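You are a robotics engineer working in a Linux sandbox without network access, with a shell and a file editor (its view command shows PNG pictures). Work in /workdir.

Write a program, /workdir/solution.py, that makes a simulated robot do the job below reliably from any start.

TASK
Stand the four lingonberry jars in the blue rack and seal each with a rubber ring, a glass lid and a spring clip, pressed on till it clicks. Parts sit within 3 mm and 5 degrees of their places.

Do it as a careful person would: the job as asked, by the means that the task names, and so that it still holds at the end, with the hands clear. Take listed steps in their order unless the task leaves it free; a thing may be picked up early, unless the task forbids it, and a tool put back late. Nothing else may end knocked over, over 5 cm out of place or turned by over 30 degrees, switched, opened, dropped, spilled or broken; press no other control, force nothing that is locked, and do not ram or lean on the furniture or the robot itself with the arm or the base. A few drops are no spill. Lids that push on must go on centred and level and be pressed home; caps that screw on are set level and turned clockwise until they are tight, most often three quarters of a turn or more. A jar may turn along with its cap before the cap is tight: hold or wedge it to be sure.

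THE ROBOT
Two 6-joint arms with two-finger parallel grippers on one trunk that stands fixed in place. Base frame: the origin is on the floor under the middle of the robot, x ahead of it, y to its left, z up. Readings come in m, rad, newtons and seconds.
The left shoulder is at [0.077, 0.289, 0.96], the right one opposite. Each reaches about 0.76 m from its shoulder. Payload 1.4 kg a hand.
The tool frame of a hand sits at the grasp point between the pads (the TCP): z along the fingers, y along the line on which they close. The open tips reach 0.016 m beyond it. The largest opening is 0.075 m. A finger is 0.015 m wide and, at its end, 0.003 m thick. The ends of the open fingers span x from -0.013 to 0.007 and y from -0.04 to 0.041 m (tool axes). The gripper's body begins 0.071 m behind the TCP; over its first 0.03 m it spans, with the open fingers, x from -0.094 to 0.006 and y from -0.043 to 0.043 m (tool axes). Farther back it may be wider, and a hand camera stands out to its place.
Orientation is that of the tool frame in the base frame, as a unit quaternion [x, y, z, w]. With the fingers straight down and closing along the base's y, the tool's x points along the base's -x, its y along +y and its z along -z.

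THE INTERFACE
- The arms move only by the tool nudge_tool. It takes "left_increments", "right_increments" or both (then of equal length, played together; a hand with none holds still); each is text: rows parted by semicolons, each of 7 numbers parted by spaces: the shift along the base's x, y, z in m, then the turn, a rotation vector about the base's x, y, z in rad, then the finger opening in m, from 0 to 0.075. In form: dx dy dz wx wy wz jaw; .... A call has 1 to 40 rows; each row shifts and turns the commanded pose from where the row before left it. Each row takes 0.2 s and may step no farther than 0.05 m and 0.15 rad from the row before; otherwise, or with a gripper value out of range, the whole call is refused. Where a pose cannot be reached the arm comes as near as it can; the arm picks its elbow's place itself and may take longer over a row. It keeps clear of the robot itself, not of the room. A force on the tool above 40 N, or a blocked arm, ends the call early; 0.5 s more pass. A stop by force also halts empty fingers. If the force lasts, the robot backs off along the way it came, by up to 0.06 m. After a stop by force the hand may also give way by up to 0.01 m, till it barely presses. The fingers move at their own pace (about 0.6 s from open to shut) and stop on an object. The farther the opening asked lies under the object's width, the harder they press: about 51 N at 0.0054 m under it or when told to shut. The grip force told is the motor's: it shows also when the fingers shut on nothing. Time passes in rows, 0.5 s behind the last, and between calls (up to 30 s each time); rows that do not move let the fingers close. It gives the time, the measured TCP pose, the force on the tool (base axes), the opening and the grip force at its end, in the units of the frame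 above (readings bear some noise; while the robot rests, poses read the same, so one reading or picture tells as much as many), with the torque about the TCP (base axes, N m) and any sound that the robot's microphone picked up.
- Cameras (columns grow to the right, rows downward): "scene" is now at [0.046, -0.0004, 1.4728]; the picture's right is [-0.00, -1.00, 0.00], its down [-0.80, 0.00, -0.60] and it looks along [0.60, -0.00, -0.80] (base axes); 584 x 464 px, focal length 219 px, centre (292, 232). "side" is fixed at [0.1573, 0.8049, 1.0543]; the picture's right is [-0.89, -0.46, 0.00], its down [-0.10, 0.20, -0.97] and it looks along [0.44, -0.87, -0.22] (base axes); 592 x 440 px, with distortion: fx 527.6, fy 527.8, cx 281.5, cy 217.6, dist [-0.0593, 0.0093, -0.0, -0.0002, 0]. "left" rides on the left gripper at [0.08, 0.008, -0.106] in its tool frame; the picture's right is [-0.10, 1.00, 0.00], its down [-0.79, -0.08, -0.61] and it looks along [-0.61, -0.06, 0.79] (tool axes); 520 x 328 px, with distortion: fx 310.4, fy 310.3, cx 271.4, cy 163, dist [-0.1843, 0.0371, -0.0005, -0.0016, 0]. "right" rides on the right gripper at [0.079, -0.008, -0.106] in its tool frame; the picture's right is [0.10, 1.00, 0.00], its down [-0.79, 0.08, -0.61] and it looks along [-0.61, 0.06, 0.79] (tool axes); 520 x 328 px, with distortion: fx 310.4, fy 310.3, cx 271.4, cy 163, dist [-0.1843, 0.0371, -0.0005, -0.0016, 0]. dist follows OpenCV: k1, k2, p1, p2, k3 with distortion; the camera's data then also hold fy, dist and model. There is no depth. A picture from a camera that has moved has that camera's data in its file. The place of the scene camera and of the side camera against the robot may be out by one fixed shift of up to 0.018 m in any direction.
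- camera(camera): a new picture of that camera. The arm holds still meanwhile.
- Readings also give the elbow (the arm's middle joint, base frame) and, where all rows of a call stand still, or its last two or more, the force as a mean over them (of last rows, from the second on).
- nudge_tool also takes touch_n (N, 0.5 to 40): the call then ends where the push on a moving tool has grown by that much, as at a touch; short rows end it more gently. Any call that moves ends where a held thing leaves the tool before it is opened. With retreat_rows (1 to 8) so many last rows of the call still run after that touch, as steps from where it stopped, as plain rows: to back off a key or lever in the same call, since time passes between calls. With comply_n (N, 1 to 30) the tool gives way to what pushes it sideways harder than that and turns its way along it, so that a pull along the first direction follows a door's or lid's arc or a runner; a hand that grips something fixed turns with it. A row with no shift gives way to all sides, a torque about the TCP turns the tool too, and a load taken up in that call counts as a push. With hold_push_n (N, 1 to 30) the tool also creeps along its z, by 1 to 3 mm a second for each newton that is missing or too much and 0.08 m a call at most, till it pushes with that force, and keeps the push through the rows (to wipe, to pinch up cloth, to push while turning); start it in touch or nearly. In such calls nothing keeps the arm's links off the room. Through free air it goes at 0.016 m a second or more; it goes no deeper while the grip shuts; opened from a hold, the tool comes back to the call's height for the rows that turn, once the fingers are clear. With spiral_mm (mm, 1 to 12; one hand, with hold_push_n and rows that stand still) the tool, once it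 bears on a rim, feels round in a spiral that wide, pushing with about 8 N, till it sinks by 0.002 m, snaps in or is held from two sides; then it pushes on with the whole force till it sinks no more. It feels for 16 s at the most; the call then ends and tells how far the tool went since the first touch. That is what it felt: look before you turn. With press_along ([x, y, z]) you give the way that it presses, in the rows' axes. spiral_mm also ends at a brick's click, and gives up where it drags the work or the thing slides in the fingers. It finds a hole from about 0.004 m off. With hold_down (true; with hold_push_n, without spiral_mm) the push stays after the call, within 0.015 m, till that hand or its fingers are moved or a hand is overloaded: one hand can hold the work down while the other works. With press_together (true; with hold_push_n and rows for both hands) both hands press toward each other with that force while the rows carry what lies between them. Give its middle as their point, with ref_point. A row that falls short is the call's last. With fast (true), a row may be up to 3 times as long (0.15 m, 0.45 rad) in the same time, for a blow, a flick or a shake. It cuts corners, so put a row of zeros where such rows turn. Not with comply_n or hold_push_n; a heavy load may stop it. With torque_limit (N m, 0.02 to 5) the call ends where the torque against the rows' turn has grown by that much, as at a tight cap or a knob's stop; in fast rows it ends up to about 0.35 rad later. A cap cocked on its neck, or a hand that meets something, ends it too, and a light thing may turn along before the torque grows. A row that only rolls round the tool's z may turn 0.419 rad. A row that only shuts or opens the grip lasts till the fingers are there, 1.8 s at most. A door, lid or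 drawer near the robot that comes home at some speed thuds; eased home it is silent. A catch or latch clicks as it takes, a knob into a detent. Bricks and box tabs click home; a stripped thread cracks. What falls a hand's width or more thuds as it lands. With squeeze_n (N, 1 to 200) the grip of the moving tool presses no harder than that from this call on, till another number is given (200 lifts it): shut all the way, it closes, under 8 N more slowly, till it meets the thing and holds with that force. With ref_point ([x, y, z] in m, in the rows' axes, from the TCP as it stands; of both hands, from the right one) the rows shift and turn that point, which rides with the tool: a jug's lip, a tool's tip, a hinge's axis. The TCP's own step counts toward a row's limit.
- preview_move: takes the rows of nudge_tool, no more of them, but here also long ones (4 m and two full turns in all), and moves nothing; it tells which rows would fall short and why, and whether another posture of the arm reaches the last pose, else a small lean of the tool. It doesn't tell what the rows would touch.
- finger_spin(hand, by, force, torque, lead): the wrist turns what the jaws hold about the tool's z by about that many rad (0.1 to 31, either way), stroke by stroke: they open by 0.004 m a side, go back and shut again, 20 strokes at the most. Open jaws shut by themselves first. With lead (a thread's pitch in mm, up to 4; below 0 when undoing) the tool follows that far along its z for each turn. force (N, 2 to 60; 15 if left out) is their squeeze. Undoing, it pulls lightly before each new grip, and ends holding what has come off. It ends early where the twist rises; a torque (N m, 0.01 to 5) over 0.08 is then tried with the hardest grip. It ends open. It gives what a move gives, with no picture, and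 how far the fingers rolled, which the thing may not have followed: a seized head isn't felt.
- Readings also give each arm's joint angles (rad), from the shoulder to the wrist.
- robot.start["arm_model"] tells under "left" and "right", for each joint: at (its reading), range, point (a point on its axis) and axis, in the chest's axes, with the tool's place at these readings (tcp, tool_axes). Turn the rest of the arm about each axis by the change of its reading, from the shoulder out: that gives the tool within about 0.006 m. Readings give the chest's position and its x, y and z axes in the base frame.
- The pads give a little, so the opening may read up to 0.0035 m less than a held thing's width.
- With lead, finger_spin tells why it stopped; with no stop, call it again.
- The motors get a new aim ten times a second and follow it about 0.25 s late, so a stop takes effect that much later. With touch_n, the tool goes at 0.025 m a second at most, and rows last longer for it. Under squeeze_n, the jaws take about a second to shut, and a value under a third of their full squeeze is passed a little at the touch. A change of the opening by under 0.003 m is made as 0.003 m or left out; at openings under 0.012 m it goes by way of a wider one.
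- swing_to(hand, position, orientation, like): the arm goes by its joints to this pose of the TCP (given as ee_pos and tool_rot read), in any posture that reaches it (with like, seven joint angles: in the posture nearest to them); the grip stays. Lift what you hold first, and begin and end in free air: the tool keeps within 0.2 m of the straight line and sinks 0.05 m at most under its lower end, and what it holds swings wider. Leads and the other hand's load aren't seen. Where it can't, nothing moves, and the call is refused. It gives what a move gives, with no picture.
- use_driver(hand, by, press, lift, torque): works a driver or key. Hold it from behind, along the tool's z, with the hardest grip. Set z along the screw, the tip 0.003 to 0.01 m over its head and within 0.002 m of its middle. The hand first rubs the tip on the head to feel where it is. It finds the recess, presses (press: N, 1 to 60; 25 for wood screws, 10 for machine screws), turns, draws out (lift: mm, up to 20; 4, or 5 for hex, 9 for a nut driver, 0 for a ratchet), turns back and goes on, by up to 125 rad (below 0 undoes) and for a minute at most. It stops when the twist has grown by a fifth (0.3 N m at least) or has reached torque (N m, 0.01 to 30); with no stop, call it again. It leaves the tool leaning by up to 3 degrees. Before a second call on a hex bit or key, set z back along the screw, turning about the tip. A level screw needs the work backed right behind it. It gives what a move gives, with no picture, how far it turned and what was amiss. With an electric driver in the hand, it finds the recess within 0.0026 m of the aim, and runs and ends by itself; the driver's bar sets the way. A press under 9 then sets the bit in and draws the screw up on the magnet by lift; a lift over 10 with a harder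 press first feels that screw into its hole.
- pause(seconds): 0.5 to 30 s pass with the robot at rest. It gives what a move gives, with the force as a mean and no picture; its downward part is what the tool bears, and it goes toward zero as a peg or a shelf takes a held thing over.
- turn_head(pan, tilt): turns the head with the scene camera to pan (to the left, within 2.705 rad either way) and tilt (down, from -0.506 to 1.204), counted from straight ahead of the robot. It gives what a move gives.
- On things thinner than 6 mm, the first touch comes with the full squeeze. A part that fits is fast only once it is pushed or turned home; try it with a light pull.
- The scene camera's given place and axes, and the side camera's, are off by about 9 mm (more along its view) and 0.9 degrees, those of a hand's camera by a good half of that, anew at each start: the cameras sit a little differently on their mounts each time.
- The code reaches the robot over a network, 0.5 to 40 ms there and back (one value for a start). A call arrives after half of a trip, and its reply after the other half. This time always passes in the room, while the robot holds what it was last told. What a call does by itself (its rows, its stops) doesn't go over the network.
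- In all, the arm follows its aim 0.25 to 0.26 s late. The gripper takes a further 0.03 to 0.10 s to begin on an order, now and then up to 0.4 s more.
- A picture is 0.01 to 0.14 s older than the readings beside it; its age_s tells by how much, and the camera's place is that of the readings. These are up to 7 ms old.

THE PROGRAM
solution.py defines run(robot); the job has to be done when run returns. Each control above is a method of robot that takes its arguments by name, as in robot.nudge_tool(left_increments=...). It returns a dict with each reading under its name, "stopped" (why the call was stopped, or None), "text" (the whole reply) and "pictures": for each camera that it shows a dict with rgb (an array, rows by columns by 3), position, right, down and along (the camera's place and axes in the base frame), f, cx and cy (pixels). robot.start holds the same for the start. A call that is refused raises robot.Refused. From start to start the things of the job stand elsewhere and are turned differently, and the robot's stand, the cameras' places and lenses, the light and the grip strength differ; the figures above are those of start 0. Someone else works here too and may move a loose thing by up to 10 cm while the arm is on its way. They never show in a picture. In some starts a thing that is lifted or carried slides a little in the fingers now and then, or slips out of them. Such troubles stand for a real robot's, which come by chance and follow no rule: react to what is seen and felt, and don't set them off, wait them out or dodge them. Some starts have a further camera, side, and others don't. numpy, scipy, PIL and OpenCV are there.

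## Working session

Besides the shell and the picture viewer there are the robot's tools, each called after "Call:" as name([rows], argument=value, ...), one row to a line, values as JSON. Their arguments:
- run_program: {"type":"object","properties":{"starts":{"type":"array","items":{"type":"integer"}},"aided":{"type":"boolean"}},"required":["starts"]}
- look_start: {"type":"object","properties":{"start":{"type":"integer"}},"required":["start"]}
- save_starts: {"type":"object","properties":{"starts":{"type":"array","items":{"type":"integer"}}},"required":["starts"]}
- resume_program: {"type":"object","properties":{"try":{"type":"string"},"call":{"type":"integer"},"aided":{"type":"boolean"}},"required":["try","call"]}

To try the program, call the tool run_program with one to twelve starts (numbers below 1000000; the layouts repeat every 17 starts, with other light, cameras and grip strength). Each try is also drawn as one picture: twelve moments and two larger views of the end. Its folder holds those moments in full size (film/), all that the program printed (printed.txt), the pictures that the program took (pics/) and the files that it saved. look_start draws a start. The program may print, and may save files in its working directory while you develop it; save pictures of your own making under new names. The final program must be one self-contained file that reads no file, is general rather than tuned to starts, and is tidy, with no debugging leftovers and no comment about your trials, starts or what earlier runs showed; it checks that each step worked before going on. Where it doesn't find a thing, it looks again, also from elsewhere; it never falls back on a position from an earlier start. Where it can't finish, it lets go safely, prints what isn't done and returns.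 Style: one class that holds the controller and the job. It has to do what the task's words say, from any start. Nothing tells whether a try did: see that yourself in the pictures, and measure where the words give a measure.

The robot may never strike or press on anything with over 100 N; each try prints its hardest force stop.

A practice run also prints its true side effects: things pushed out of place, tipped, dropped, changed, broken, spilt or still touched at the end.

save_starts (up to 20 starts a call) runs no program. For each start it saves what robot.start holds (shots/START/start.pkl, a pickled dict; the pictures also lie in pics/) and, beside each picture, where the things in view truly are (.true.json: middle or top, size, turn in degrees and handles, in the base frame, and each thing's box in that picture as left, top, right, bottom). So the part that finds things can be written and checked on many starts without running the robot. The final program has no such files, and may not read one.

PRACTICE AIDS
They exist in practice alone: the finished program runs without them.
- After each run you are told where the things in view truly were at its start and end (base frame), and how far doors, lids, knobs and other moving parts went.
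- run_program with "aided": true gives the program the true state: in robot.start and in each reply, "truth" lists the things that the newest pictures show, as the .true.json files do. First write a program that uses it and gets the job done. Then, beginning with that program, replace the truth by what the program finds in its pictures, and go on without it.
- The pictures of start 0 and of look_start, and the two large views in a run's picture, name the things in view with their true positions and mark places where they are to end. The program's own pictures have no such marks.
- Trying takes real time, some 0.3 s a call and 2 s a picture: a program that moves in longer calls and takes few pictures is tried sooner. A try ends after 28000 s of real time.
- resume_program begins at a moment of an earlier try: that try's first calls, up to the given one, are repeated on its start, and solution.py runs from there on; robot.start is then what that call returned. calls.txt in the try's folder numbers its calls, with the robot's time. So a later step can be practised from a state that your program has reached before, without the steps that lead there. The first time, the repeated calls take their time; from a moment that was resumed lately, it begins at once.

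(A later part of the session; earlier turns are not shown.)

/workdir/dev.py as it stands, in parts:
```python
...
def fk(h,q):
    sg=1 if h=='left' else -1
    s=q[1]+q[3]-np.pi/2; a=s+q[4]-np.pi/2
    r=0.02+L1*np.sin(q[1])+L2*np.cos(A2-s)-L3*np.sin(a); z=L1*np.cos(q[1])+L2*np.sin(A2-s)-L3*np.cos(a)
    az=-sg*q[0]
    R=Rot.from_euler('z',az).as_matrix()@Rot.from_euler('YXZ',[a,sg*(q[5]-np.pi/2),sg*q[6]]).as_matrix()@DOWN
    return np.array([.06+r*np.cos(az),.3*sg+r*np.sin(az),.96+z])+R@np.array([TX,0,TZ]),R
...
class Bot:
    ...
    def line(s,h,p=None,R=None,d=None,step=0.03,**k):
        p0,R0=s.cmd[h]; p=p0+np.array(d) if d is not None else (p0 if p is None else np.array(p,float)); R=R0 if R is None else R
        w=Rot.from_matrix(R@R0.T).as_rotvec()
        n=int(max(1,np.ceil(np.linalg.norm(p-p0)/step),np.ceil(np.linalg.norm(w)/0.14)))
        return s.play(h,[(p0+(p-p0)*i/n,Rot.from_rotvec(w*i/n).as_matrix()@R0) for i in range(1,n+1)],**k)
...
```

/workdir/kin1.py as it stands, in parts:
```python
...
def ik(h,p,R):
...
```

```bash
cd /workdir && ls && cat solution.py && cat dev.py
```

```text
__pycache__
an1.py
an2.py
cal0.pkl
cal0.py
cal1.py
cal2.pkl
cal2.py
dev.py
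dev2.py
fing0.py
kin0.py
kin1.py
lay.py
mont.py
pics
runs
shots
solution.py
start0
up.py
v
vis0.py
import sys; sys.path.insert(0,'/workdir')
from dev import *
def run(robot):
    rec=Rec(robot); b=Bot(rec); rng=np.random.default_rng(2); out=[]
    H=('left','right')
    def both(Q):
        k={}
        for h in H:
            rows=[]; p0,R0=b.cmd[h]
            for q in Q[h]:
                p,R=fk(h,q); rows.append(' '.join(f'{v:.6f}' for v in [*(p-p0),*Rot.from_matrix(R@R0.T).as_rotvec(),.075])); p0,R0=p,R
            b.cmd[h]=(p0,R0); k[h+'_increments']=';'.join(rows)
        b.last=rec.nudge_tool(**k)
    A=np.array([.012,.036,0,.034,.03,.022,.018])
    try:
        for r_,le in((.33,.2),(.53,.45)):
            base={}
            for h,sg in(('left',1),('right',-1)):
                p=np.array([.06+r_*np.cos(.5),sg*(.3+r_*np.sin(.5)),.90]); b.to(h,p,tool(azim(h,p),le)); base[h]=ik(h,*b.cmd[h])[0]
            for i in range(110):
                Q={}; pre={}
                for h in H:
                    q=np.array(b.last[h+'_joint angles']); e=rng.uniform(-1,1,7)*A
                    far=np.abs(q-base[h])>.025; e[far]=-np.sign(q-base[h])[far]*np.abs(e[far])
                    if i>=55:
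                        j=[0,1,3,4][i%4]; keep=e[j]; e*=0; e[j]=keep
                    Q[h]=[q+e]; pre[h]=(q,b.pose(h))
                both(Q)
                for h in H: out.append((h,r_,i,pre[h],Q[h],np.array(b.last[h+'_joint angles']),b.pose(h),b.last[h+'_contact_force'],b.last[h+'_torque']))
    finally: pickle.dump(out,open('fr.pkl','wb'))
"""development helpers: recorder and simple absolute moves"""
import numpy as np, pickle, time
from scipy.spatial.transform import Rotation as Rot
from kin1 import *
np.set_printoptions(precision=4,suppress=True,linewidth=170)
def fk(h,q):
    sg=1 if h=='left' else -1
    s=q[1]+q[3]-np.pi/2; a=s+q[4]-np.pi/2
    r=0.02+L1*np.sin(q[1])+L2*np.cos(A2-s)-L3*np.sin(a); z=L1*np.cos(q[1])+L2*np.sin(A2-s)-L3*np.cos(a)
    az=-sg*q[0]
    R=Rot.from_euler('z',az).as_matrix()@Rot.from_euler('YXZ',[a,sg*(q[5]-np.pi/2),sg*q[6]]).as_matrix()@DOWN
    return np.array([.06+r*np.cos(az),.3*sg+r*np.sin(az),.96+z])+R@np.array([TX,0,TZ]),R
class Rec:
    def __init__(s,robot):
        s._r=robot; s.start=robot.start; s.Refused=robot.Refused; s.log=[('start',{},robot.start)]
    def __getattr__(s,name):
        f=getattr(s._r,name)
        def g(**k):
            r=f(**k); s.log.append((name,k,r)); return r
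        return g
    def save(s,fn='log.pkl'): pickle.dump(s.log,open(fn,'wb'))
def azim(h,p): return np.arctan2(p[1]-(.3 if h=='left' else -.3),p[0]-.06)
class Bot:
    def __init__(s,robot):
        s.r=robot; s.last=robot.start; s.jaw={h:min(.075,robot.start[h+'_gripper_width']) for h in('left','right')}
        s.cmd={h:s.pose(h) for h in s.jaw}
    def pose(s,h): return np.array(s.last[h+'_ee_pos']),Rot.from_quat(s.last[h+'_tool_rot']).as_matrix()
    def play(s,h,poses,jaw=None,tail=0,**k):
        if jaw is not None: s.jaw[h]=jaw
        rows=[]; p0,R0=s.cmd[h]
        for p,R in list(poses)+[poses[-1]]*tail:
            rows.append(' '.join(f'{v:.6f}' for v in [*(p-p0),*Rot.from_matrix(R@R0.T).as_rotvec(),s.jaw[h]])); p0,R0=p,R
        for i in range(0,len(rows),40):
            s.last=s.r.nudge_tool(**{h+'_increments':';'.join(rows[i:i+40])},**k)
        s.cmd[h]=(p0,R0); s.last['cmd']=dict(s.cmd)
        odd=[l for l in s.last['text'].split('\n') if not l.startswith(('left_','right_','time','chest','head','left joints','right joints'))]
        if odd: print('   !',odd)
        if s.last['stopped']: s.cmd[h]=s.pose(h)
        return s.last
    def toq(s,h,q,step=0.04,**k):
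        q0=ik(h,*s.cmd[h])[0]
        for n in range(1,200):
            P=[fk(h,q0+(q-q0)*i/n) for i in range(n+1)]
            if all(np.linalg.norm(a[0]-b[0])<step and Rot.from_matrix(a[1]@b[1].T).magnitude()<0.14 for a,b in zip(P,P[1:])): break
        return s.play(h,P[1:],**k)
    def to(s,h,p,R,**k):
        p=np.array(p,float)
        if not ok(h,p,R,0.02): print('unreachable',h,p); return None
        return s.toq(h,ik(h,p,R)[0],**k)
    def line(s,h,p=None,R=None,d=None,step=0.03,**k):
        p0,R0=s.cmd[h]; p=p0+np.array(d) if d is not None else (p0 if p is None else np.array(p,float)); R=R0 if R is None else R
        w=Rot.from_matrix(R@R0.T).as_rotvec()
        n=int(max(1,np.ceil(np.linalg.norm(p-p0)/step),np.ceil(np.linalg.norm(w)/0.14)))
        return s.play(h,[(p0+(p-p0)*i/n,Rot.from_rotvec(w*i/n).as_matrix()@R0) for i in range(1,n+1)],**k)
    def show(s,h,tag=''):
        r=s.last; p,R=s.pose(h)
        print(tag,r['time_s'],np.round(p,4),np.round(Rot.from_matrix(R@DOWN).as_euler('ZYX',degrees=True),1),'lag',np.round((s.cmd[h][0]-p)*1000,1),'F',r[h+'_contact_force'],'w',r[h+'_gripper_width'],r[h+'_grasp_force'],r['stopped'] or '',flush=True)
    def cam(s,c): return s.r.camera(camera=c)
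```

```bash
cd /workdir && cat kin1.py && cat vis0.py && cat dev2.py
```

```text
import numpy as np
from scipy.spatial.transform import Rotation as Rot
DOWN=np.diag([-1.,1,-1])
def tool(yaw,lean):
    return Rot.from_euler('ZY',[yaw,-lean]).as_matrix()@DOWN
L1=0.264; L2=np.hypot(.245,.06); A2=np.arctan2(.06,.245); L3=0.074; TZ=0.1663; TX=0.044
def ik(h,p,R):
    sg=1 if h=='left' else -1
    W=p-R@np.array([TX,0,TZ])-np.array([0.06,0.3*sg,0.96])
    az=np.arctan2(W[1],W[0]); r=np.hypot(W[0],W[1])
    Rl=Rot.from_euler('z',-az).as_matrix()@R@DOWN   # = Ry(a) Rx(b) Rz(c)
    a,b,c=Rot.from_matrix(Rl).as_euler('YXZ')
    r4=r+L3*np.sin(a)-0.02; z4=W[2]+L3*np.cos(a)
    d=np.hypot(r4,z4)
    cs=(d*d+L1*L1-L2*L2)/(2*d*L1)
    if abs(cs)>1: return None
    e1=np.arctan2(z4,r4)+np.arccos(cs)
    e2=np.arctan2(z4-L1*np.sin(e1),r4-L1*np.cos(e1))
    q1=np.pi/2-e1; s=A2-e2   # forearm pitch down
    q3=np.pi/2+s-q1; q4=np.pi/2+a-s
    return np.array([-sg*az,q1,0,q3,q4,np.pi/2+sg*b,sg*c]),d
def ok(h,p,R,m=0.05):
    s=ik(h,p,R)
    if s is None: return False
    q,d=s
    return d<0.508 and abs(q[4])<1.536-m and abs(q[6])<2.06-m and -1.5<q[1]<2 and .1<q[3]<3 and .1<q[5]<3.05
if __name__=='__main__':
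    import pickle
    L=pickle.load(open('runs/004_start0/log.pkl','rb'))
    for n,k,r in L[4::12]:
        if n=='nudge_tool':
            for h in('left','right'):
                print(np.round(ik(h,np.array(r[h+'_ee_pos']),Rot.from_quat(r[h+'_tool_rot']).as_matrix())[0]-r[h+'_joint angles'],3))
    for z in(0.75,0.82,0.88):
        print('z',z,'max radius; rows lean, cols yaw rel. azimuth')
        ys=range(0,181,15); print('    ',' '.join(f'{y:4d}' for y in ys))
        for lean in(-40,-30,-20,-10,0,10,15,20,25,30,40):
            o=[]
            for y in ys:
                R=tool(np.radians(y),np.radians(lean))
                rs=[r for r in np.arange(.3,.75,.005) if ok('left',np.array([.06+r,.3,z]),R)]
                o.append(max(rs) if rs else 0)
            print(f'{lean:4d}',' '.join(f'{int(v*1000):4d}' for v in o))
import numpy as np, cv2, pickle, json
from scipy.spatial.transform import Rotation as Rot
from scipy.optimize import least_squares
np.set_printoptions(precision=4,suppress=True,linewidth=170)
class Cam:
    def __init__(s,pic,R=None,c=None):
        s.pic=pic; s.rgb=np.asarray(pic['rgb']).astype(np.float32)
        s.R=np.array([pic['right'],pic['down'],pic['along']],float).T if R is None else R
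        s.c=np.array(pic['position'],float) if c is None else c
        s.f=np.array([pic['f'],pic.get('fy',pic['f'])]); s.pp=np.array([pic['cx'],pic['cy']])-0.0; s.k=np.array(pic.get('dist',np.zeros(5)))
    def moved(s,x):
        import copy; o=copy.copy(s); o.R=Rot.from_rotvec(x[3:6]).as_matrix()@s.R; o.c=s.c+x[:3]; return o
    def proj(s,P):
        X=(P-s.c)@s.R; z=np.maximum(X[...,2],1e-3); x=X[...,0]/z; y=X[...,1]/z
        r2=np.minimum(x*x+y*y,2.5); k1,k2,p1,p2,k3=s.k; d=1+r2*(k1+r2*(k2+r2*k3))
        return np.stack([x*d+2*p1*x*y+p2*(r2+2*x*x),y*d+p1*(r2+2*y*y)+2*p2*x*y],-1)*s.f+s.pp
    def ray(s,uv):
        uv=np.asarray(uv,float); K=np.array([[s.f[0],0,s.pp[0]],[0,s.f[1],s.pp[1]],[0,0,1]])
        xy=cv2.undistortPointsIter(uv.reshape(-1,1,2),K,s.k,None,None,(3,30,1e-9)).reshape(uv.shape)
        d=np.concatenate([xy,np.ones(xy.shape[:-1]+(1,))],-1)@s.R.T
        return d/np.linalg.norm(d,axis=-1,keepdims=True)
    def onz(s,uv,z):
        d=s.ray(uv); return s.c+d*((z-s.c[2])/d[...,2:3])
def samp(im,uv):
    sh=uv.shape[:-1]; m=uv.reshape(-1,sh[-1],2).astype(np.float32)
    o=cv2.remap(im,m[...,0].copy(),m[...,1].copy(),cv2.INTER_LINEAR,borderMode=cv2.BORDER_REPLICATE)
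    return o.reshape(sh+o.shape[2:])
def edges(cam,uv,n,feat,K,mask=None):
    """n points out of the region in which feat is high"""
    t=np.arange(-K-3,K+3.01,.5); tg=np.stack([-n[:,1],n[:,0]],1)
    pts=uv[:,None]+n[:,None]*t[None,:,None]
    c=sum(samp(cam.rgb,pts+tg[:,None]*o) for o in(-1,0,1))/3
    f=feat(c); sc=(f[:,:-8]-f[:,8:]); tt=t[4:-4]
    sc=sc[:,2:-2]; tt=tt[2:-2]
    i=np.argmax(sc*(1-.3*(tt/K)**2),1); N=np.arange(len(uv)); best=sc[N,i]; i=i+6
    d=c[N,i-4]-c[N,i+4]; d/=np.linalg.norm(d,axis=1,keepdims=True)+1e-6
    g=np.einsum('ntc,nc->nt',c[:,:-2]-c[:,2:],d)
    idx=np.clip(i[:,None]-1+np.arange(-4,5),0,g.shape[1]-1); gg=g[N[:,None],idx]
    w=np.maximum(gg-.5*gg.max(1,keepdims=True),0)+1e-9
    off=(w*t[idx+1]).sum(1)/w.sum(1)
    q=uv+n*off[:,None]; H,W=cam.rgb.shape[:2]
    good=(q[:,0]>3)&(q[:,0]<W-4)&(q[:,1]>3)&(q[:,1]<H-4)
    if mask is not None: good&=samp(mask,q[None])[0]<.01
    return q,best*good
def blue(c): return np.log((c[...,2]+12)/(c[...,0]+12))
def overlay(cam,sets,fn,s=3,crop=None):
    im=cv2.resize(cam.rgb[...,::-1].astype(np.uint8),None,fx=s,fy=s,interpolation=cv2.INTER_CUBIC)
    for uv,col in sets:
        for p in uv:
            if np.all(np.abs(p)<3000): cv2.circle(im,(int(round((p[0]+.5)*s-.5)),int(round((p[1]+.5)*s-.5))),1,col,-1)
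    if crop: im=im[crop[1]*s:crop[3]*s,crop[0]*s:crop[2]*s]
    if fn: cv2.imwrite(fn,im)
    return im
def circ(n): a=np.arange(n)*2*np.pi/n; return np.stack([np.cos(a),np.sin(a),0*a],1)
from cal2 import *
DEL=np.array([.004,.015,0,.012,.012,.009,.007])
class Bot2(Bot):
    def __init__(s,robot,start):
        super().__init__(robot); s.th={h:pickle.load(open('/workdir/cal2.pkl','rb'))[f'start{start}',h] for h in('left','right')}; s.out=open('out.txt','w')
    def say(s,*a): print(*a,file=s.out,flush=True)
    def q(s,h): return ik(h,*s.pose(h))[0]
    def true(s,h): return truetool(h,s.q(h),s.th[h])
    def qfor(s,h,p,R):
        q=ik(h,np.array(p)-s.th[h][12:15],R)[0]; return q-dq(h,q,s.th[h])
    def go(s,h,p,R,fine=0,**k):
        q=s.qfor(h,p,R); s.toq(h,q,**k)
        for i in range(fine):
            pt,Rt=s.true(h); e=np.array(p)-pt
            if np.linalg.norm(e)<.001: break
            s.line(h,d=e)
    def show(s,h,tag=''):
        r=s.last; p,R=s.true(h)
        s.say(tag,r['time_s'],np.round(p,4),np.round(Rot.from_matrix(R@DOWN).as_euler('ZYX',degrees=True),1),'lag',np.round((s.cmd[h][0]-s.pose(h)[0])*1000,1),'F',r[h+'_contact_force'],'w',r[h+'_gripper_width'],r[h+'_grasp_force'],r['stopped'] or '',[l for l in r['text'].split('\n') if not l.startswith(('left_','right_','time','chest','head','left joints','right joints'))] or '')
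    def look(s,h,tgt,yaw,lean,dist,up=.2,**k):
        R=tool(azim(h,tgt)+yaw,lean); v=R@np.array([-.61,0,.79])-up*R@np.array([-.79,0,-.61])
        p=np.array(tgt)-dist*v/np.linalg.norm(v)-R@np.array([.08,0,-.106])
        s.go(h,p,R,**k); return p
    def truth(s,name,near,r=None):
        T=[t for t in (r or s.last)['truth'] if name in t['name']]
        if not T: return None
        t=min(T,key=lambda t:np.linalg.norm(np.array(t['centre'][:2])-near[:2])); return t['centre'],t['yaw'],t['tilt']
```

```bash
cd /workdir && cat > an3.py <<'E'
import pickle,numpy as np
import matplotlib; matplotlib.use('Agg')
import matplotlib.pyplot as plt
D=pickle.load(open('runs/009_start2/fr.pkl','rb'))
fig,ax=plt.subplots(4,6,figsize=(20,13))
for a,(h,r) in zip(ax,[(h,r) for h in('left','right') for r in(.33,.53)]):
    S=[d for d in D if d[0]==h and d[1]==r]
    pre=np.array([d[4][0]-d[3][0] for d in S])*1000; post=np.array([d[4][0]-d[5] for d in S])*1000
    for b,j in zip(a,[0,1,3,4,5,6]):
        b.plot(pre[:55,j],post[:55,j],'b.'); b.plot(pre[55:,j],post[55:,j],'r.'); b.grid(); b.set_title(f'{h} {r} j{j}')
plt.tight_layout(); plt.savefig('v/a.png',dpi=80)
E
python3 an3.py
```

```text
Traceback (most recent call last):
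  File "/workdir/an3.py", line 2, in <module>
    import matplotlib; matplotlib.use('Agg')
    ^^^^^^^^^^^^^^^^^
ModuleNotFoundError: No module named 'matplotlib'
```

View /workdir/v/a.png

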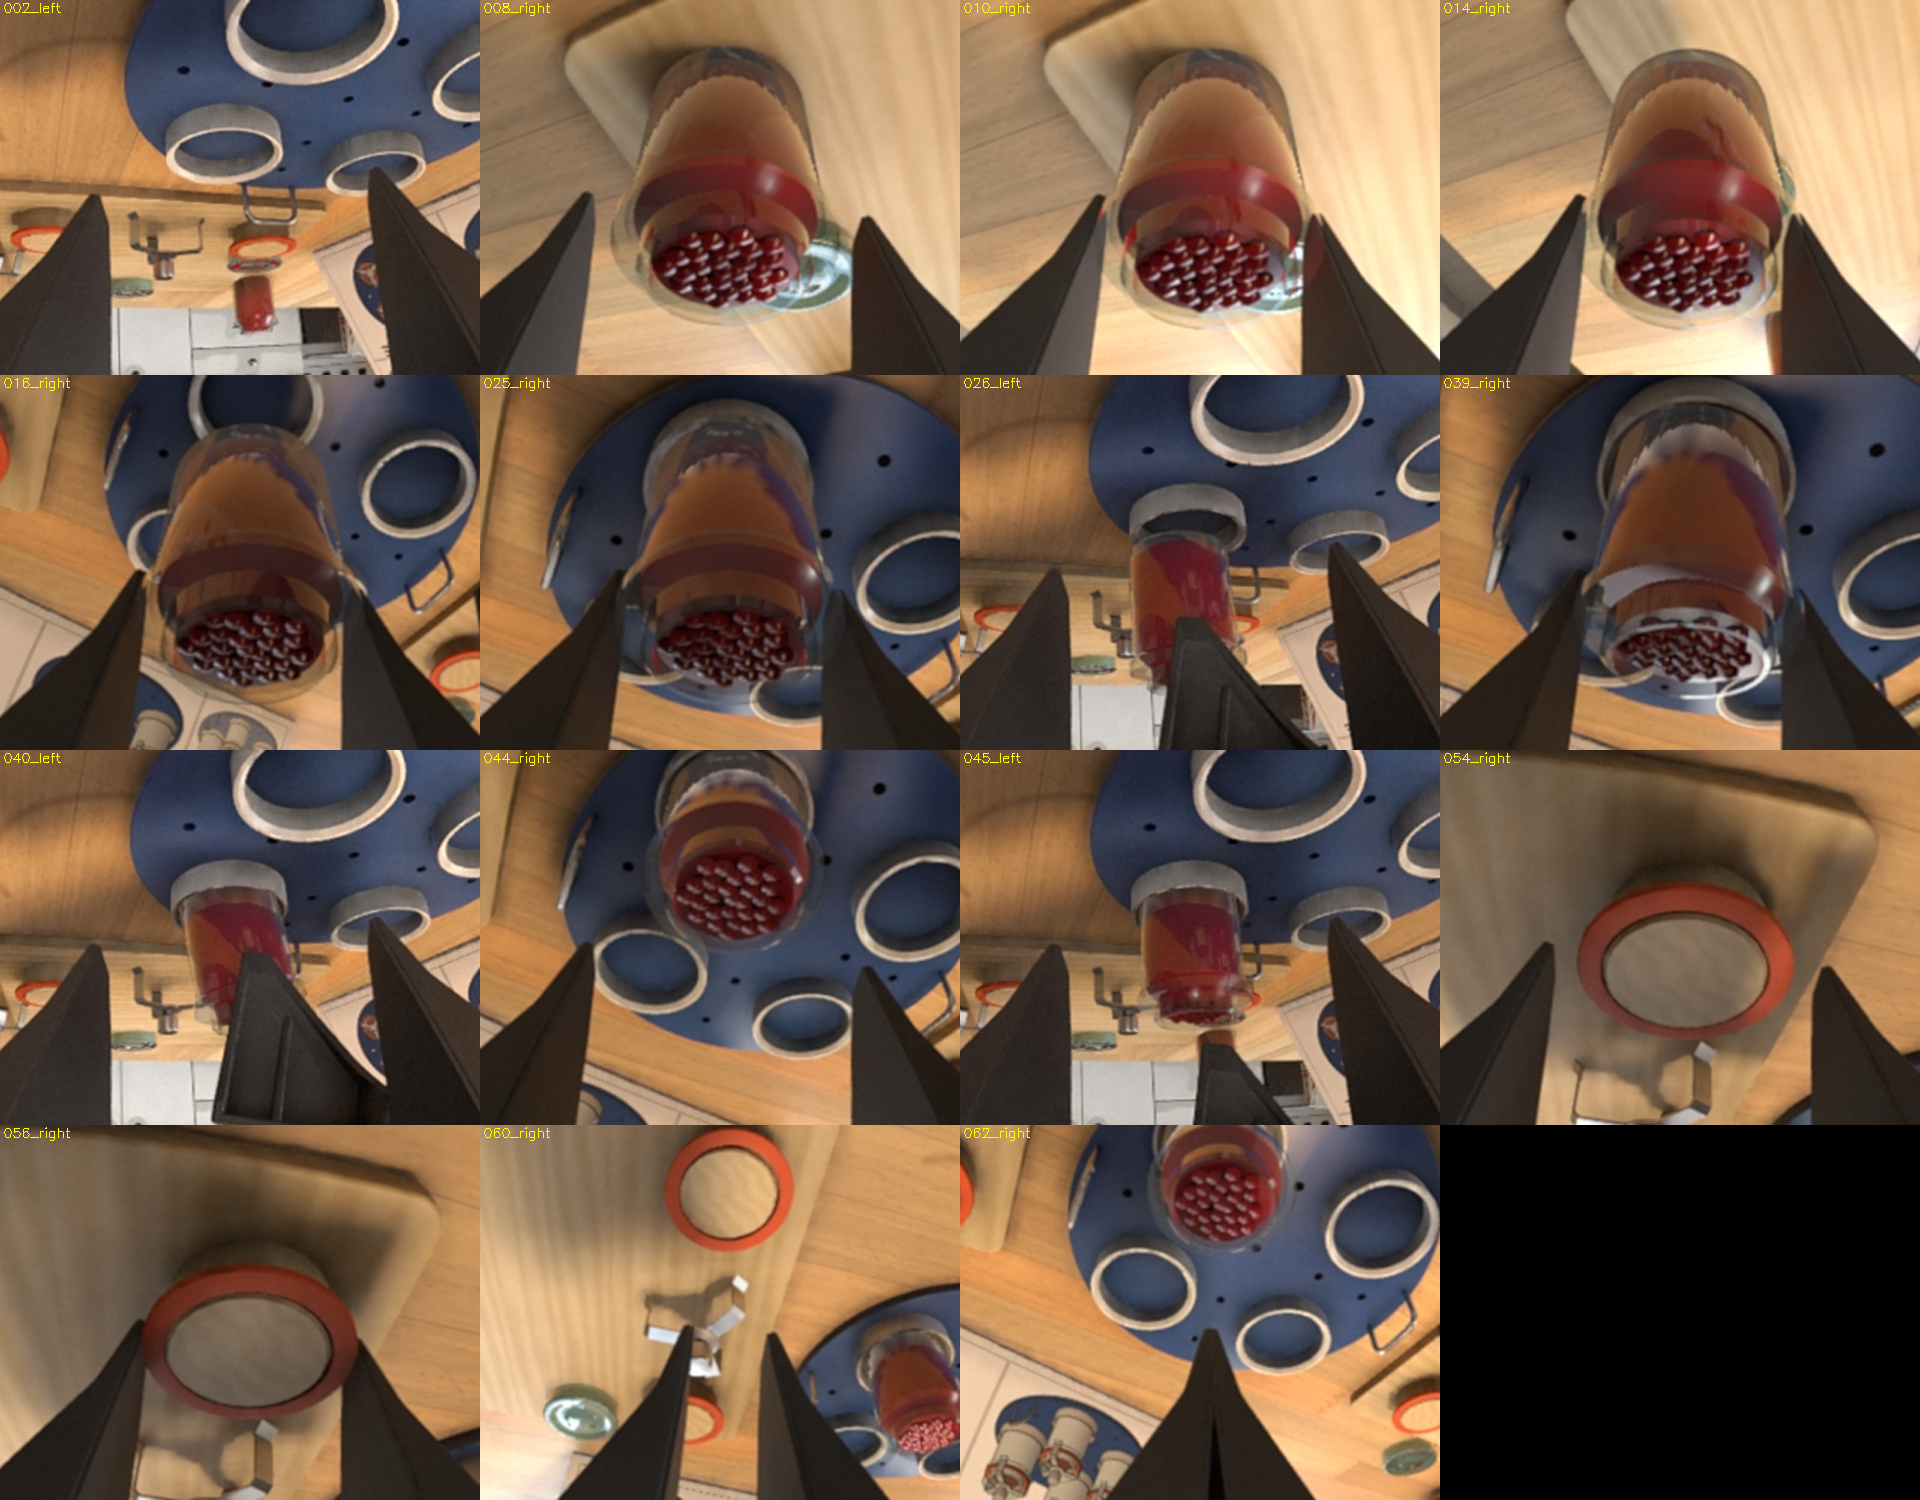

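```bash
cd /workdir && cat > plt.py <<'E'
import numpy as np, cv2
COL=[(200,0,0),(0,0,220),(0,150,0),(0,150,200),(160,0,160),(120,120,0),(0,0,0)]
def panel(series,title='',W=320,H=260,xl=None,yl=None,line=False):
    im=np.full((H,W,3),255,np.uint8)
    X=np.concatenate([np.asarray(s[0],float) for s in series]); Y=np.concatenate([np.asarray(s[1],float) for s in series])
    xl=xl or (X.min()-1e-9,X.max()+1e-9); yl=yl or (Y.min()-1e-9,Y.max()+1e-9)
    fx=lambda x:int(30+(x-xl[0])/(xl[1]-xl[0])*(W-40)); fy=lambda y:int(H-20-(y-yl[0])/(yl[1]-yl[0])*(H-40))
    def ticks(l):
        s=10**np.floor(np.log10((l[1]-l[0])/3))
        for m in(1,2,5,10):
            if (l[1]-l[0])/(s*m)<9: s*=m; break
        return np.arange(np.ceil(l[0]/s),np.floor(l[1]/s)+1)*s
    for t in ticks(xl): cv2.line(im,(fx(t),20),(fx(t),H-20),(150,150,150) if t==0 else (225,225,225)); cv2.putText(im,f'{t:g}',(fx(t)-10,H-6),0,.35,(0,0,0))
    for t in ticks(yl): cv2.line(im,(30,fy(t)),(W-10,fy(t)),(150,150,150) if t==0 else (225,225,225)); cv2.putText(im,f'{t:g}',(2,fy(t)+4),0,.35,(0,0,0))
    for s,c in zip(series,COL*3):
        P=[(fx(x),fy(y)) for x,y in zip(s[0],s[1])]
        for p in P: cv2.circle(im,p,2,c,-1)
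        if line: cv2.polylines(im,[np.array(P)],False,c)
    cv2.putText(im,title,(30,14),0,.45,(0,0,0)); return im
def grid(ps,cols,fn='/workdir/v/a.png'):
    ps=list(ps)+[np.full_like(ps[0],255)]*(-len(ps)%cols)
    cv2.imwrite(fn,np.vstack([np.hstack(ps[i:i+cols]) for i in range(0,len(ps),cols)]))
E
cat > an3.py <<'E'
import pickle,numpy as np
from plt import *
D=pickle.load(open('runs/009_start2/fr.pkl','rb')); ps=[]
for h,r in [(h,r) for h in('left','right') for r in(.33,.53)]:
    S=[d for d in D if d[0]==h and d[1]==r]
    pre=np.array([d[4][0]-d[3][0] for d in S])*1000; post=np.array([d[4][0]-d[5] for d in S])*1000
    for j in [0,1,3,4,5,6]:
        ps.append(panel([(pre[:55,j],post[:55,j]),(pre[55:,j],post[55:,j])],f'{h} {r} j{j}'))
grid(ps,6)
E
python3 an3.py
```

```text
(no output)
```

View /workdir/v/a.png

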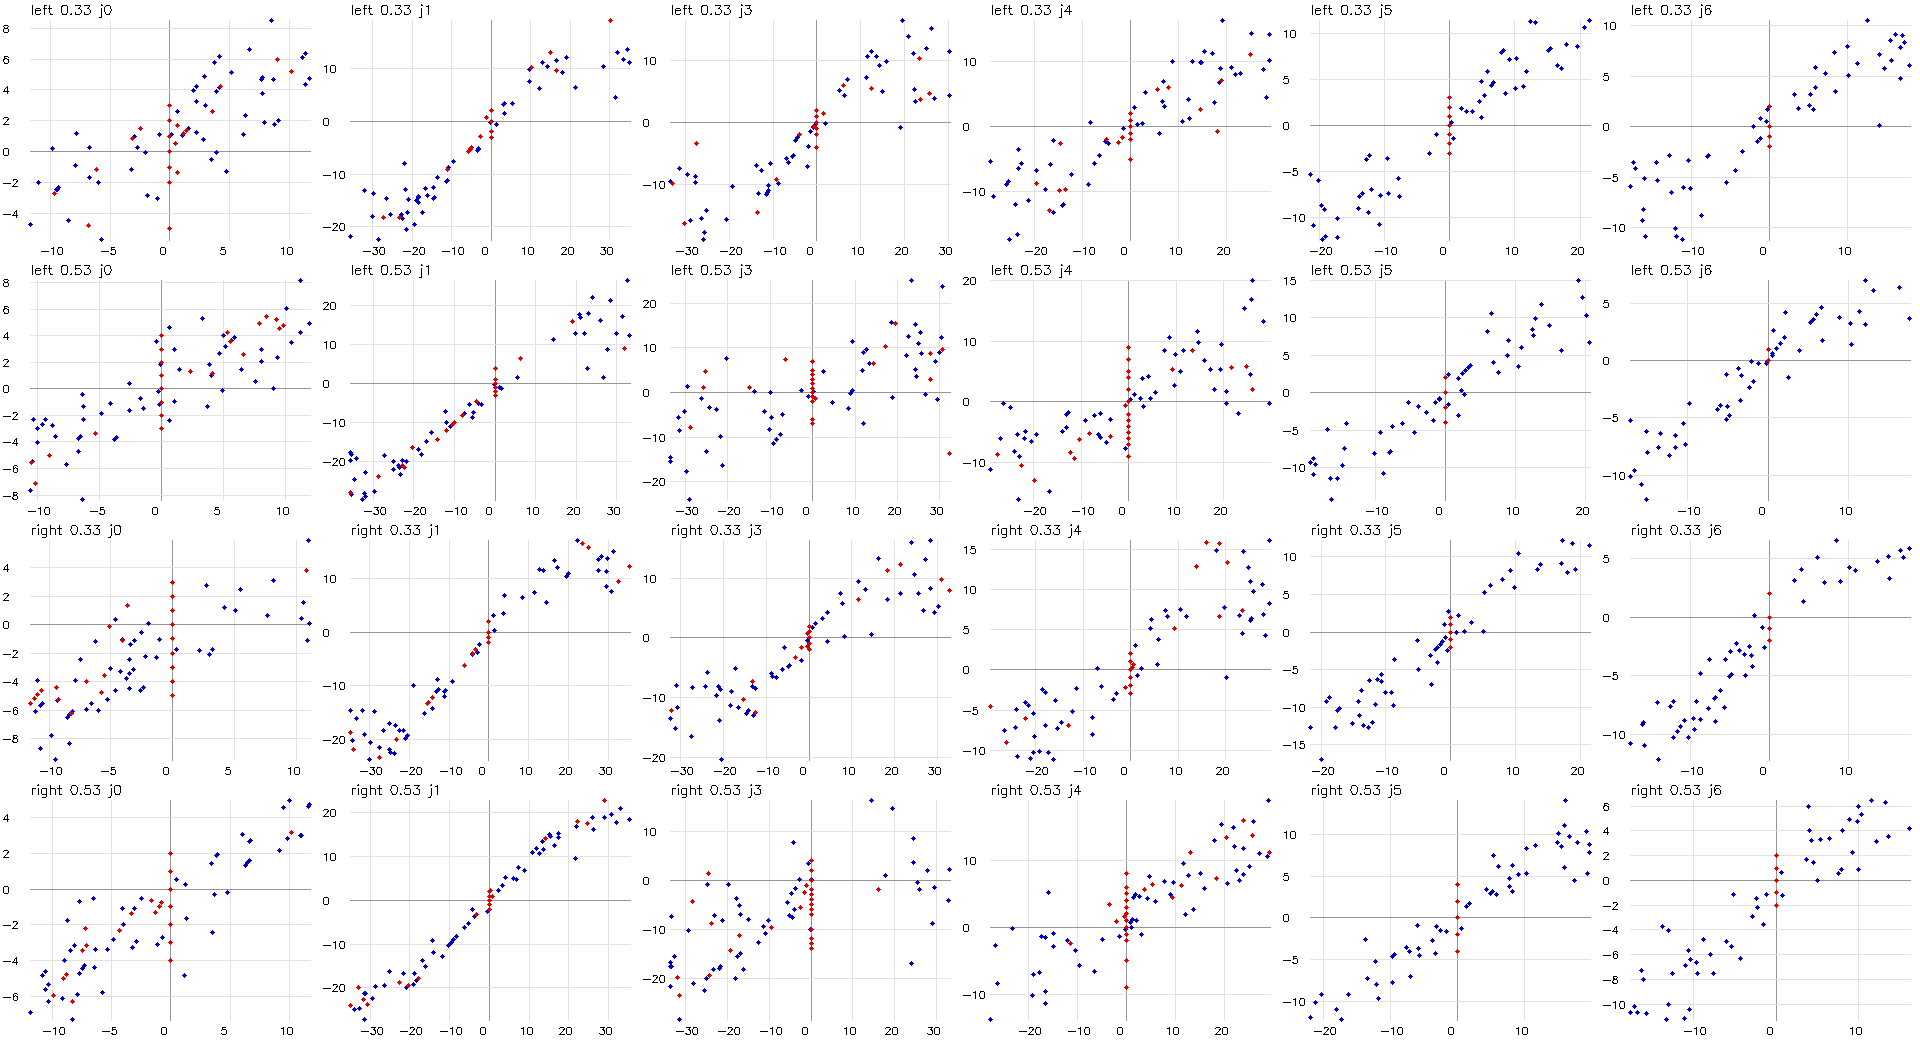

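```bash
cd /workdir && cat > an3.py <<'E'
import pickle,numpy as np
from plt import *
from dev import *
D=pickle.load(open('runs/009_start2/fr.pkl','rb')); ps=[]
for h,r in [(h,r) for h in('left','right') for r in(.33,.53)]:
    S=[d for d in D if d[0]==h and d[1]==r]
    dq=np.array([ik(h,*d[6])[0]-d[5] for d in S])*1000
    dp=np.array([fk(h,d[5])[0]-d[6][0] for d in S])*1000
    print(h,r,dq.mean(0).round(1),dq.std(0).round(1),dp.mean(0).round(1),dp.std(0).round(2))
S=[d for d in D if d[0]=='left' and d[1]==.53]
for d in S[55:90]:
    print(d[2],np.round((d[4][0]-d[3][0])*1000).astype(int),np.round((d[5]-d[3][0])*1000).astype(int),np.round((d[6][0]-d[3][1][0])*1000,1),d[7])
E
python3 an3.py; cat runs/008_start0/pics/010_right.json | head -c 1500
```

```text
left 0.33 [-0.1  0.   0.  -0.2  0.1 -0.2 -0.3] [0.7 1.  0.  1.1 1.  1.1 1.2] [-0. -0. -0.] [0.25 0.22 0.25]
left 0.53 [-0.2  0.1  0.  -0.1  0.1 -0.1 -0.4] [0.7 1.2 0.  2.2 1.9 1.1 1. ] [ 0.  -0.1  0. ] [0.23 0.33 0.35]
right 0.33 [-0.1 -0.1  0.   0.1 -0.2  0.   0.2] [0.8 0.9 0.  1.4 1.2 1.1 1.1] [-0.  0. -0.] [0.24 0.26 0.24]
right 0.53 [-0.2 -0.1  0.   0.2  0.  -0.1  0.1] [0.6 1.3 0.  2.3 2.  1.1 1. ] [ 0.1  0.1 -0. ] [0.26 0.31 0.39]
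55 [  0   0   0   0 -12   0   0] [ 0  0  0  2 -4 -2 -1] [ 0.1 -0.7 -1.1] [-3.1, -1.6, -0.3]
56 [9 0 0 0 0 0 0] [4 0 0 0 2 0 0] [ 0.7 -1.5  0.3] [1.6, 1.1, -0.5]
57 [  0 -29   0   0   0   0   0] [-4 -5  0 -2  2 -2  0] [0.3 1.5 3.5] [6.2, 3.5, -0.6]
58 [  0   0   0 -15   0   0   0] [  0   0   0 -16   3   2   0] [2.2 1.4 4. ] [-8.3, -4.3, -2.1]
59 [ 0  0  0  0 26  0  0] [-2  0  0 -1 24 -2  0] [-5.4 -1.8 -0.9] [-10.1, -5.1, -2.1]
60 [-10   0   0   0   0   0   0] [-3  0  0 -2  2  0  0] [-0.7  1.9  0.3] [-5.4, -3.8, -1.3]
61 [0 6 0 0 0 0 0] [3 0 0 2 0 4 0] [ 0.2 -1.3 -0.4] [-9.2, -5.3, -1.0]
62 [  0   0   0 -25   0   0   0] [ -1  -1   0 -30   9  -2   0] [4.8 2.8 9.9] [-7.2, -3.8, -2.4]
63 [  0   0   0   0 -28   0   0] [  0   0   0  -4 -19   0   0] [4.5 2.9 2.4] [3.4, 2.0, 0.1]
64 [10  0  0  0  0  0  0] [ 5  0  0 -1 -2  0  0] [ 1.9 -2.3  0.3] [3.7, 3.1, 1.9]
65 [ 0 19  0  0  0  0  0] [-2  3  0  1  0 -2  0] [-0.6  0.1 -2.4] [-3.3, -1.8, 2.2]
66 [ 0  0  0 -7  0  0  0] [ -2   3   0 -14   3  -2   0] [1.5 2.1 2.7] [7.9, 4.6, 1.2]
67 [ 0  0  0  0 22  0  0] [ 0  0  0  6 16  4  0] [-4.7 -2.3 -3. ] [-5.7, -3.2, -2.0]
68 [7 0 0 0 0 0 0] [4 0 0 0 0 0 0] [ 1.  -1.1  0.2] [-0.4, 0.3, 0.2]
69 [  0 -22   0   0   0   0   0] [-2 -1  0  0  5 -2  0] [-1.3  0.3  0.7] [-2.6, -1.7, -2.7]
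70 [ 0  0  0 17  0  0  0] [-2  1  0  7  2  0  0] [-2.4 -0.9 -2.8] [2.7, 2.4, 2.7]
71 [ 0  0  0  0 13  0  0] [2 0 0 7 5 4 0] [-2.1 -1.6 -2.1] [-9.9, -5.1, -2.8]
72 [6 0 0 0 0 0 0] [ 2 -1  0 -2  0 -2  0] [ 0.5 -0.4  0.4] [3.3, 2.5, 1.0]
73 [  0 -14   0   0   0   0   0] [-2  0  0 -4  4  0  0] [-0.3  0.2  1. ] [-6.8, -3.0, -2.3]
74 [0 0 0 1 0 0 0] [-2  1  0  2 -5 -2  0] [ 0.5  1.3 -0.6] [-0.1, 0.2, -0.2]
75 [  0   0   0   0 -10   0   0] [-1 -1  0  2 -4  0  0] [0.3 0.5 0. ] [-5.5, -3.1, -1.2]
76 [4 0 0 0 0 0 0] [ 3  1  0  0 -2  2  0] [ 1.  -0.9  0.1] [0.9, 1.0, 0.4]
77 [  0 -36   0   0   0   0   0] [ 2 -8  0  2  2  0  0] [ 0.  -0.5  3.4] [-0.1, 0.4, -2.2]
78 [ 0  0  0 14  0  0  0] [ 0 -4  0  8 -2  0  0] [-1.4 -0.9 -1.2] [1.2, 2.1, 1.8]
79 [0 0 0 0 9 0 0] [ 0 -1  0  2  4  0  0] [-1.  -0.6 -0.1] [-2.7, -2.0, -2.5]
80 [8 0 0 0 0 0 0] [ 3  1  0 -2  0  0  0] [ 1.2 -1.7  0.2] [-0.5, 1.1, 0.6]
81 [ 0 32  0  0  0  0  0] [-3 23  0  2  0  0  0] [ -2.4   0.8 -12.2] [-11.6, -6.0, -1.5]
82 [  0   0   0 -29   0   0   0] [  2   0   0 -21   0   0   0] [5.  1.4 6.5] [-11.6, -6.1, -2.1]
83 [ 0  0  0  0 25  0  0] [ 0  0  0 -2 19  0  0] [-3.9 -2.1 -0.9] [-3.1, -0.7, -0.8]
84 [2 0 0 0 0 0 0] [ 1  0  0 -7  5  0  0] [ 0.6 -0.2  1.9] [1.2, 0.3, 0.3]
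85 [  0 -10   0   0   0   0   0] [-1  0  0 -3  6  0  0] [-0.6  0.6  1.3] [-7.7, -4.3, -2.7]
86 [ 0  0  0 28  0  0  0] [ 1  2  0 19 -2  0  0] [-3.5 -2.7 -7.1] [5.4, 2.9, 1.8]
87 [  0   0   0   0 -11   0   0] [-1  0  0  0 -2 -2  0] [0.2 0.2 0.4] [-3.2, -1.2, -0.2]
88 [-9  0  0  0  0  0  0] [-4  0  0 -2  2  2  0] [-0.8  2.3  0.8] [4.5, 1.4, 1.0]
89 [  0 -12   0   0   0   0   0] [ 2  0  0 -1  3 -2  0] [-0.1 -1.1  0.3] [-3.1, -1.4, -1.9]
{"position": [0.2975, -0.4288, 0.8993], "right": [0.303, 0.953, -0.0148], "down": [0.6062, -0.1807, 0.7745], "along": [0.7354, -0.2436, -0.6324], "f": 310.4, "cx": 271.4, "cy": 163.0, "fy": 310.3, "dist": [-0.1843, 0.0371, -0.0005, -0.0016, 0], "model": "radial", "age_s": 0.112}
```

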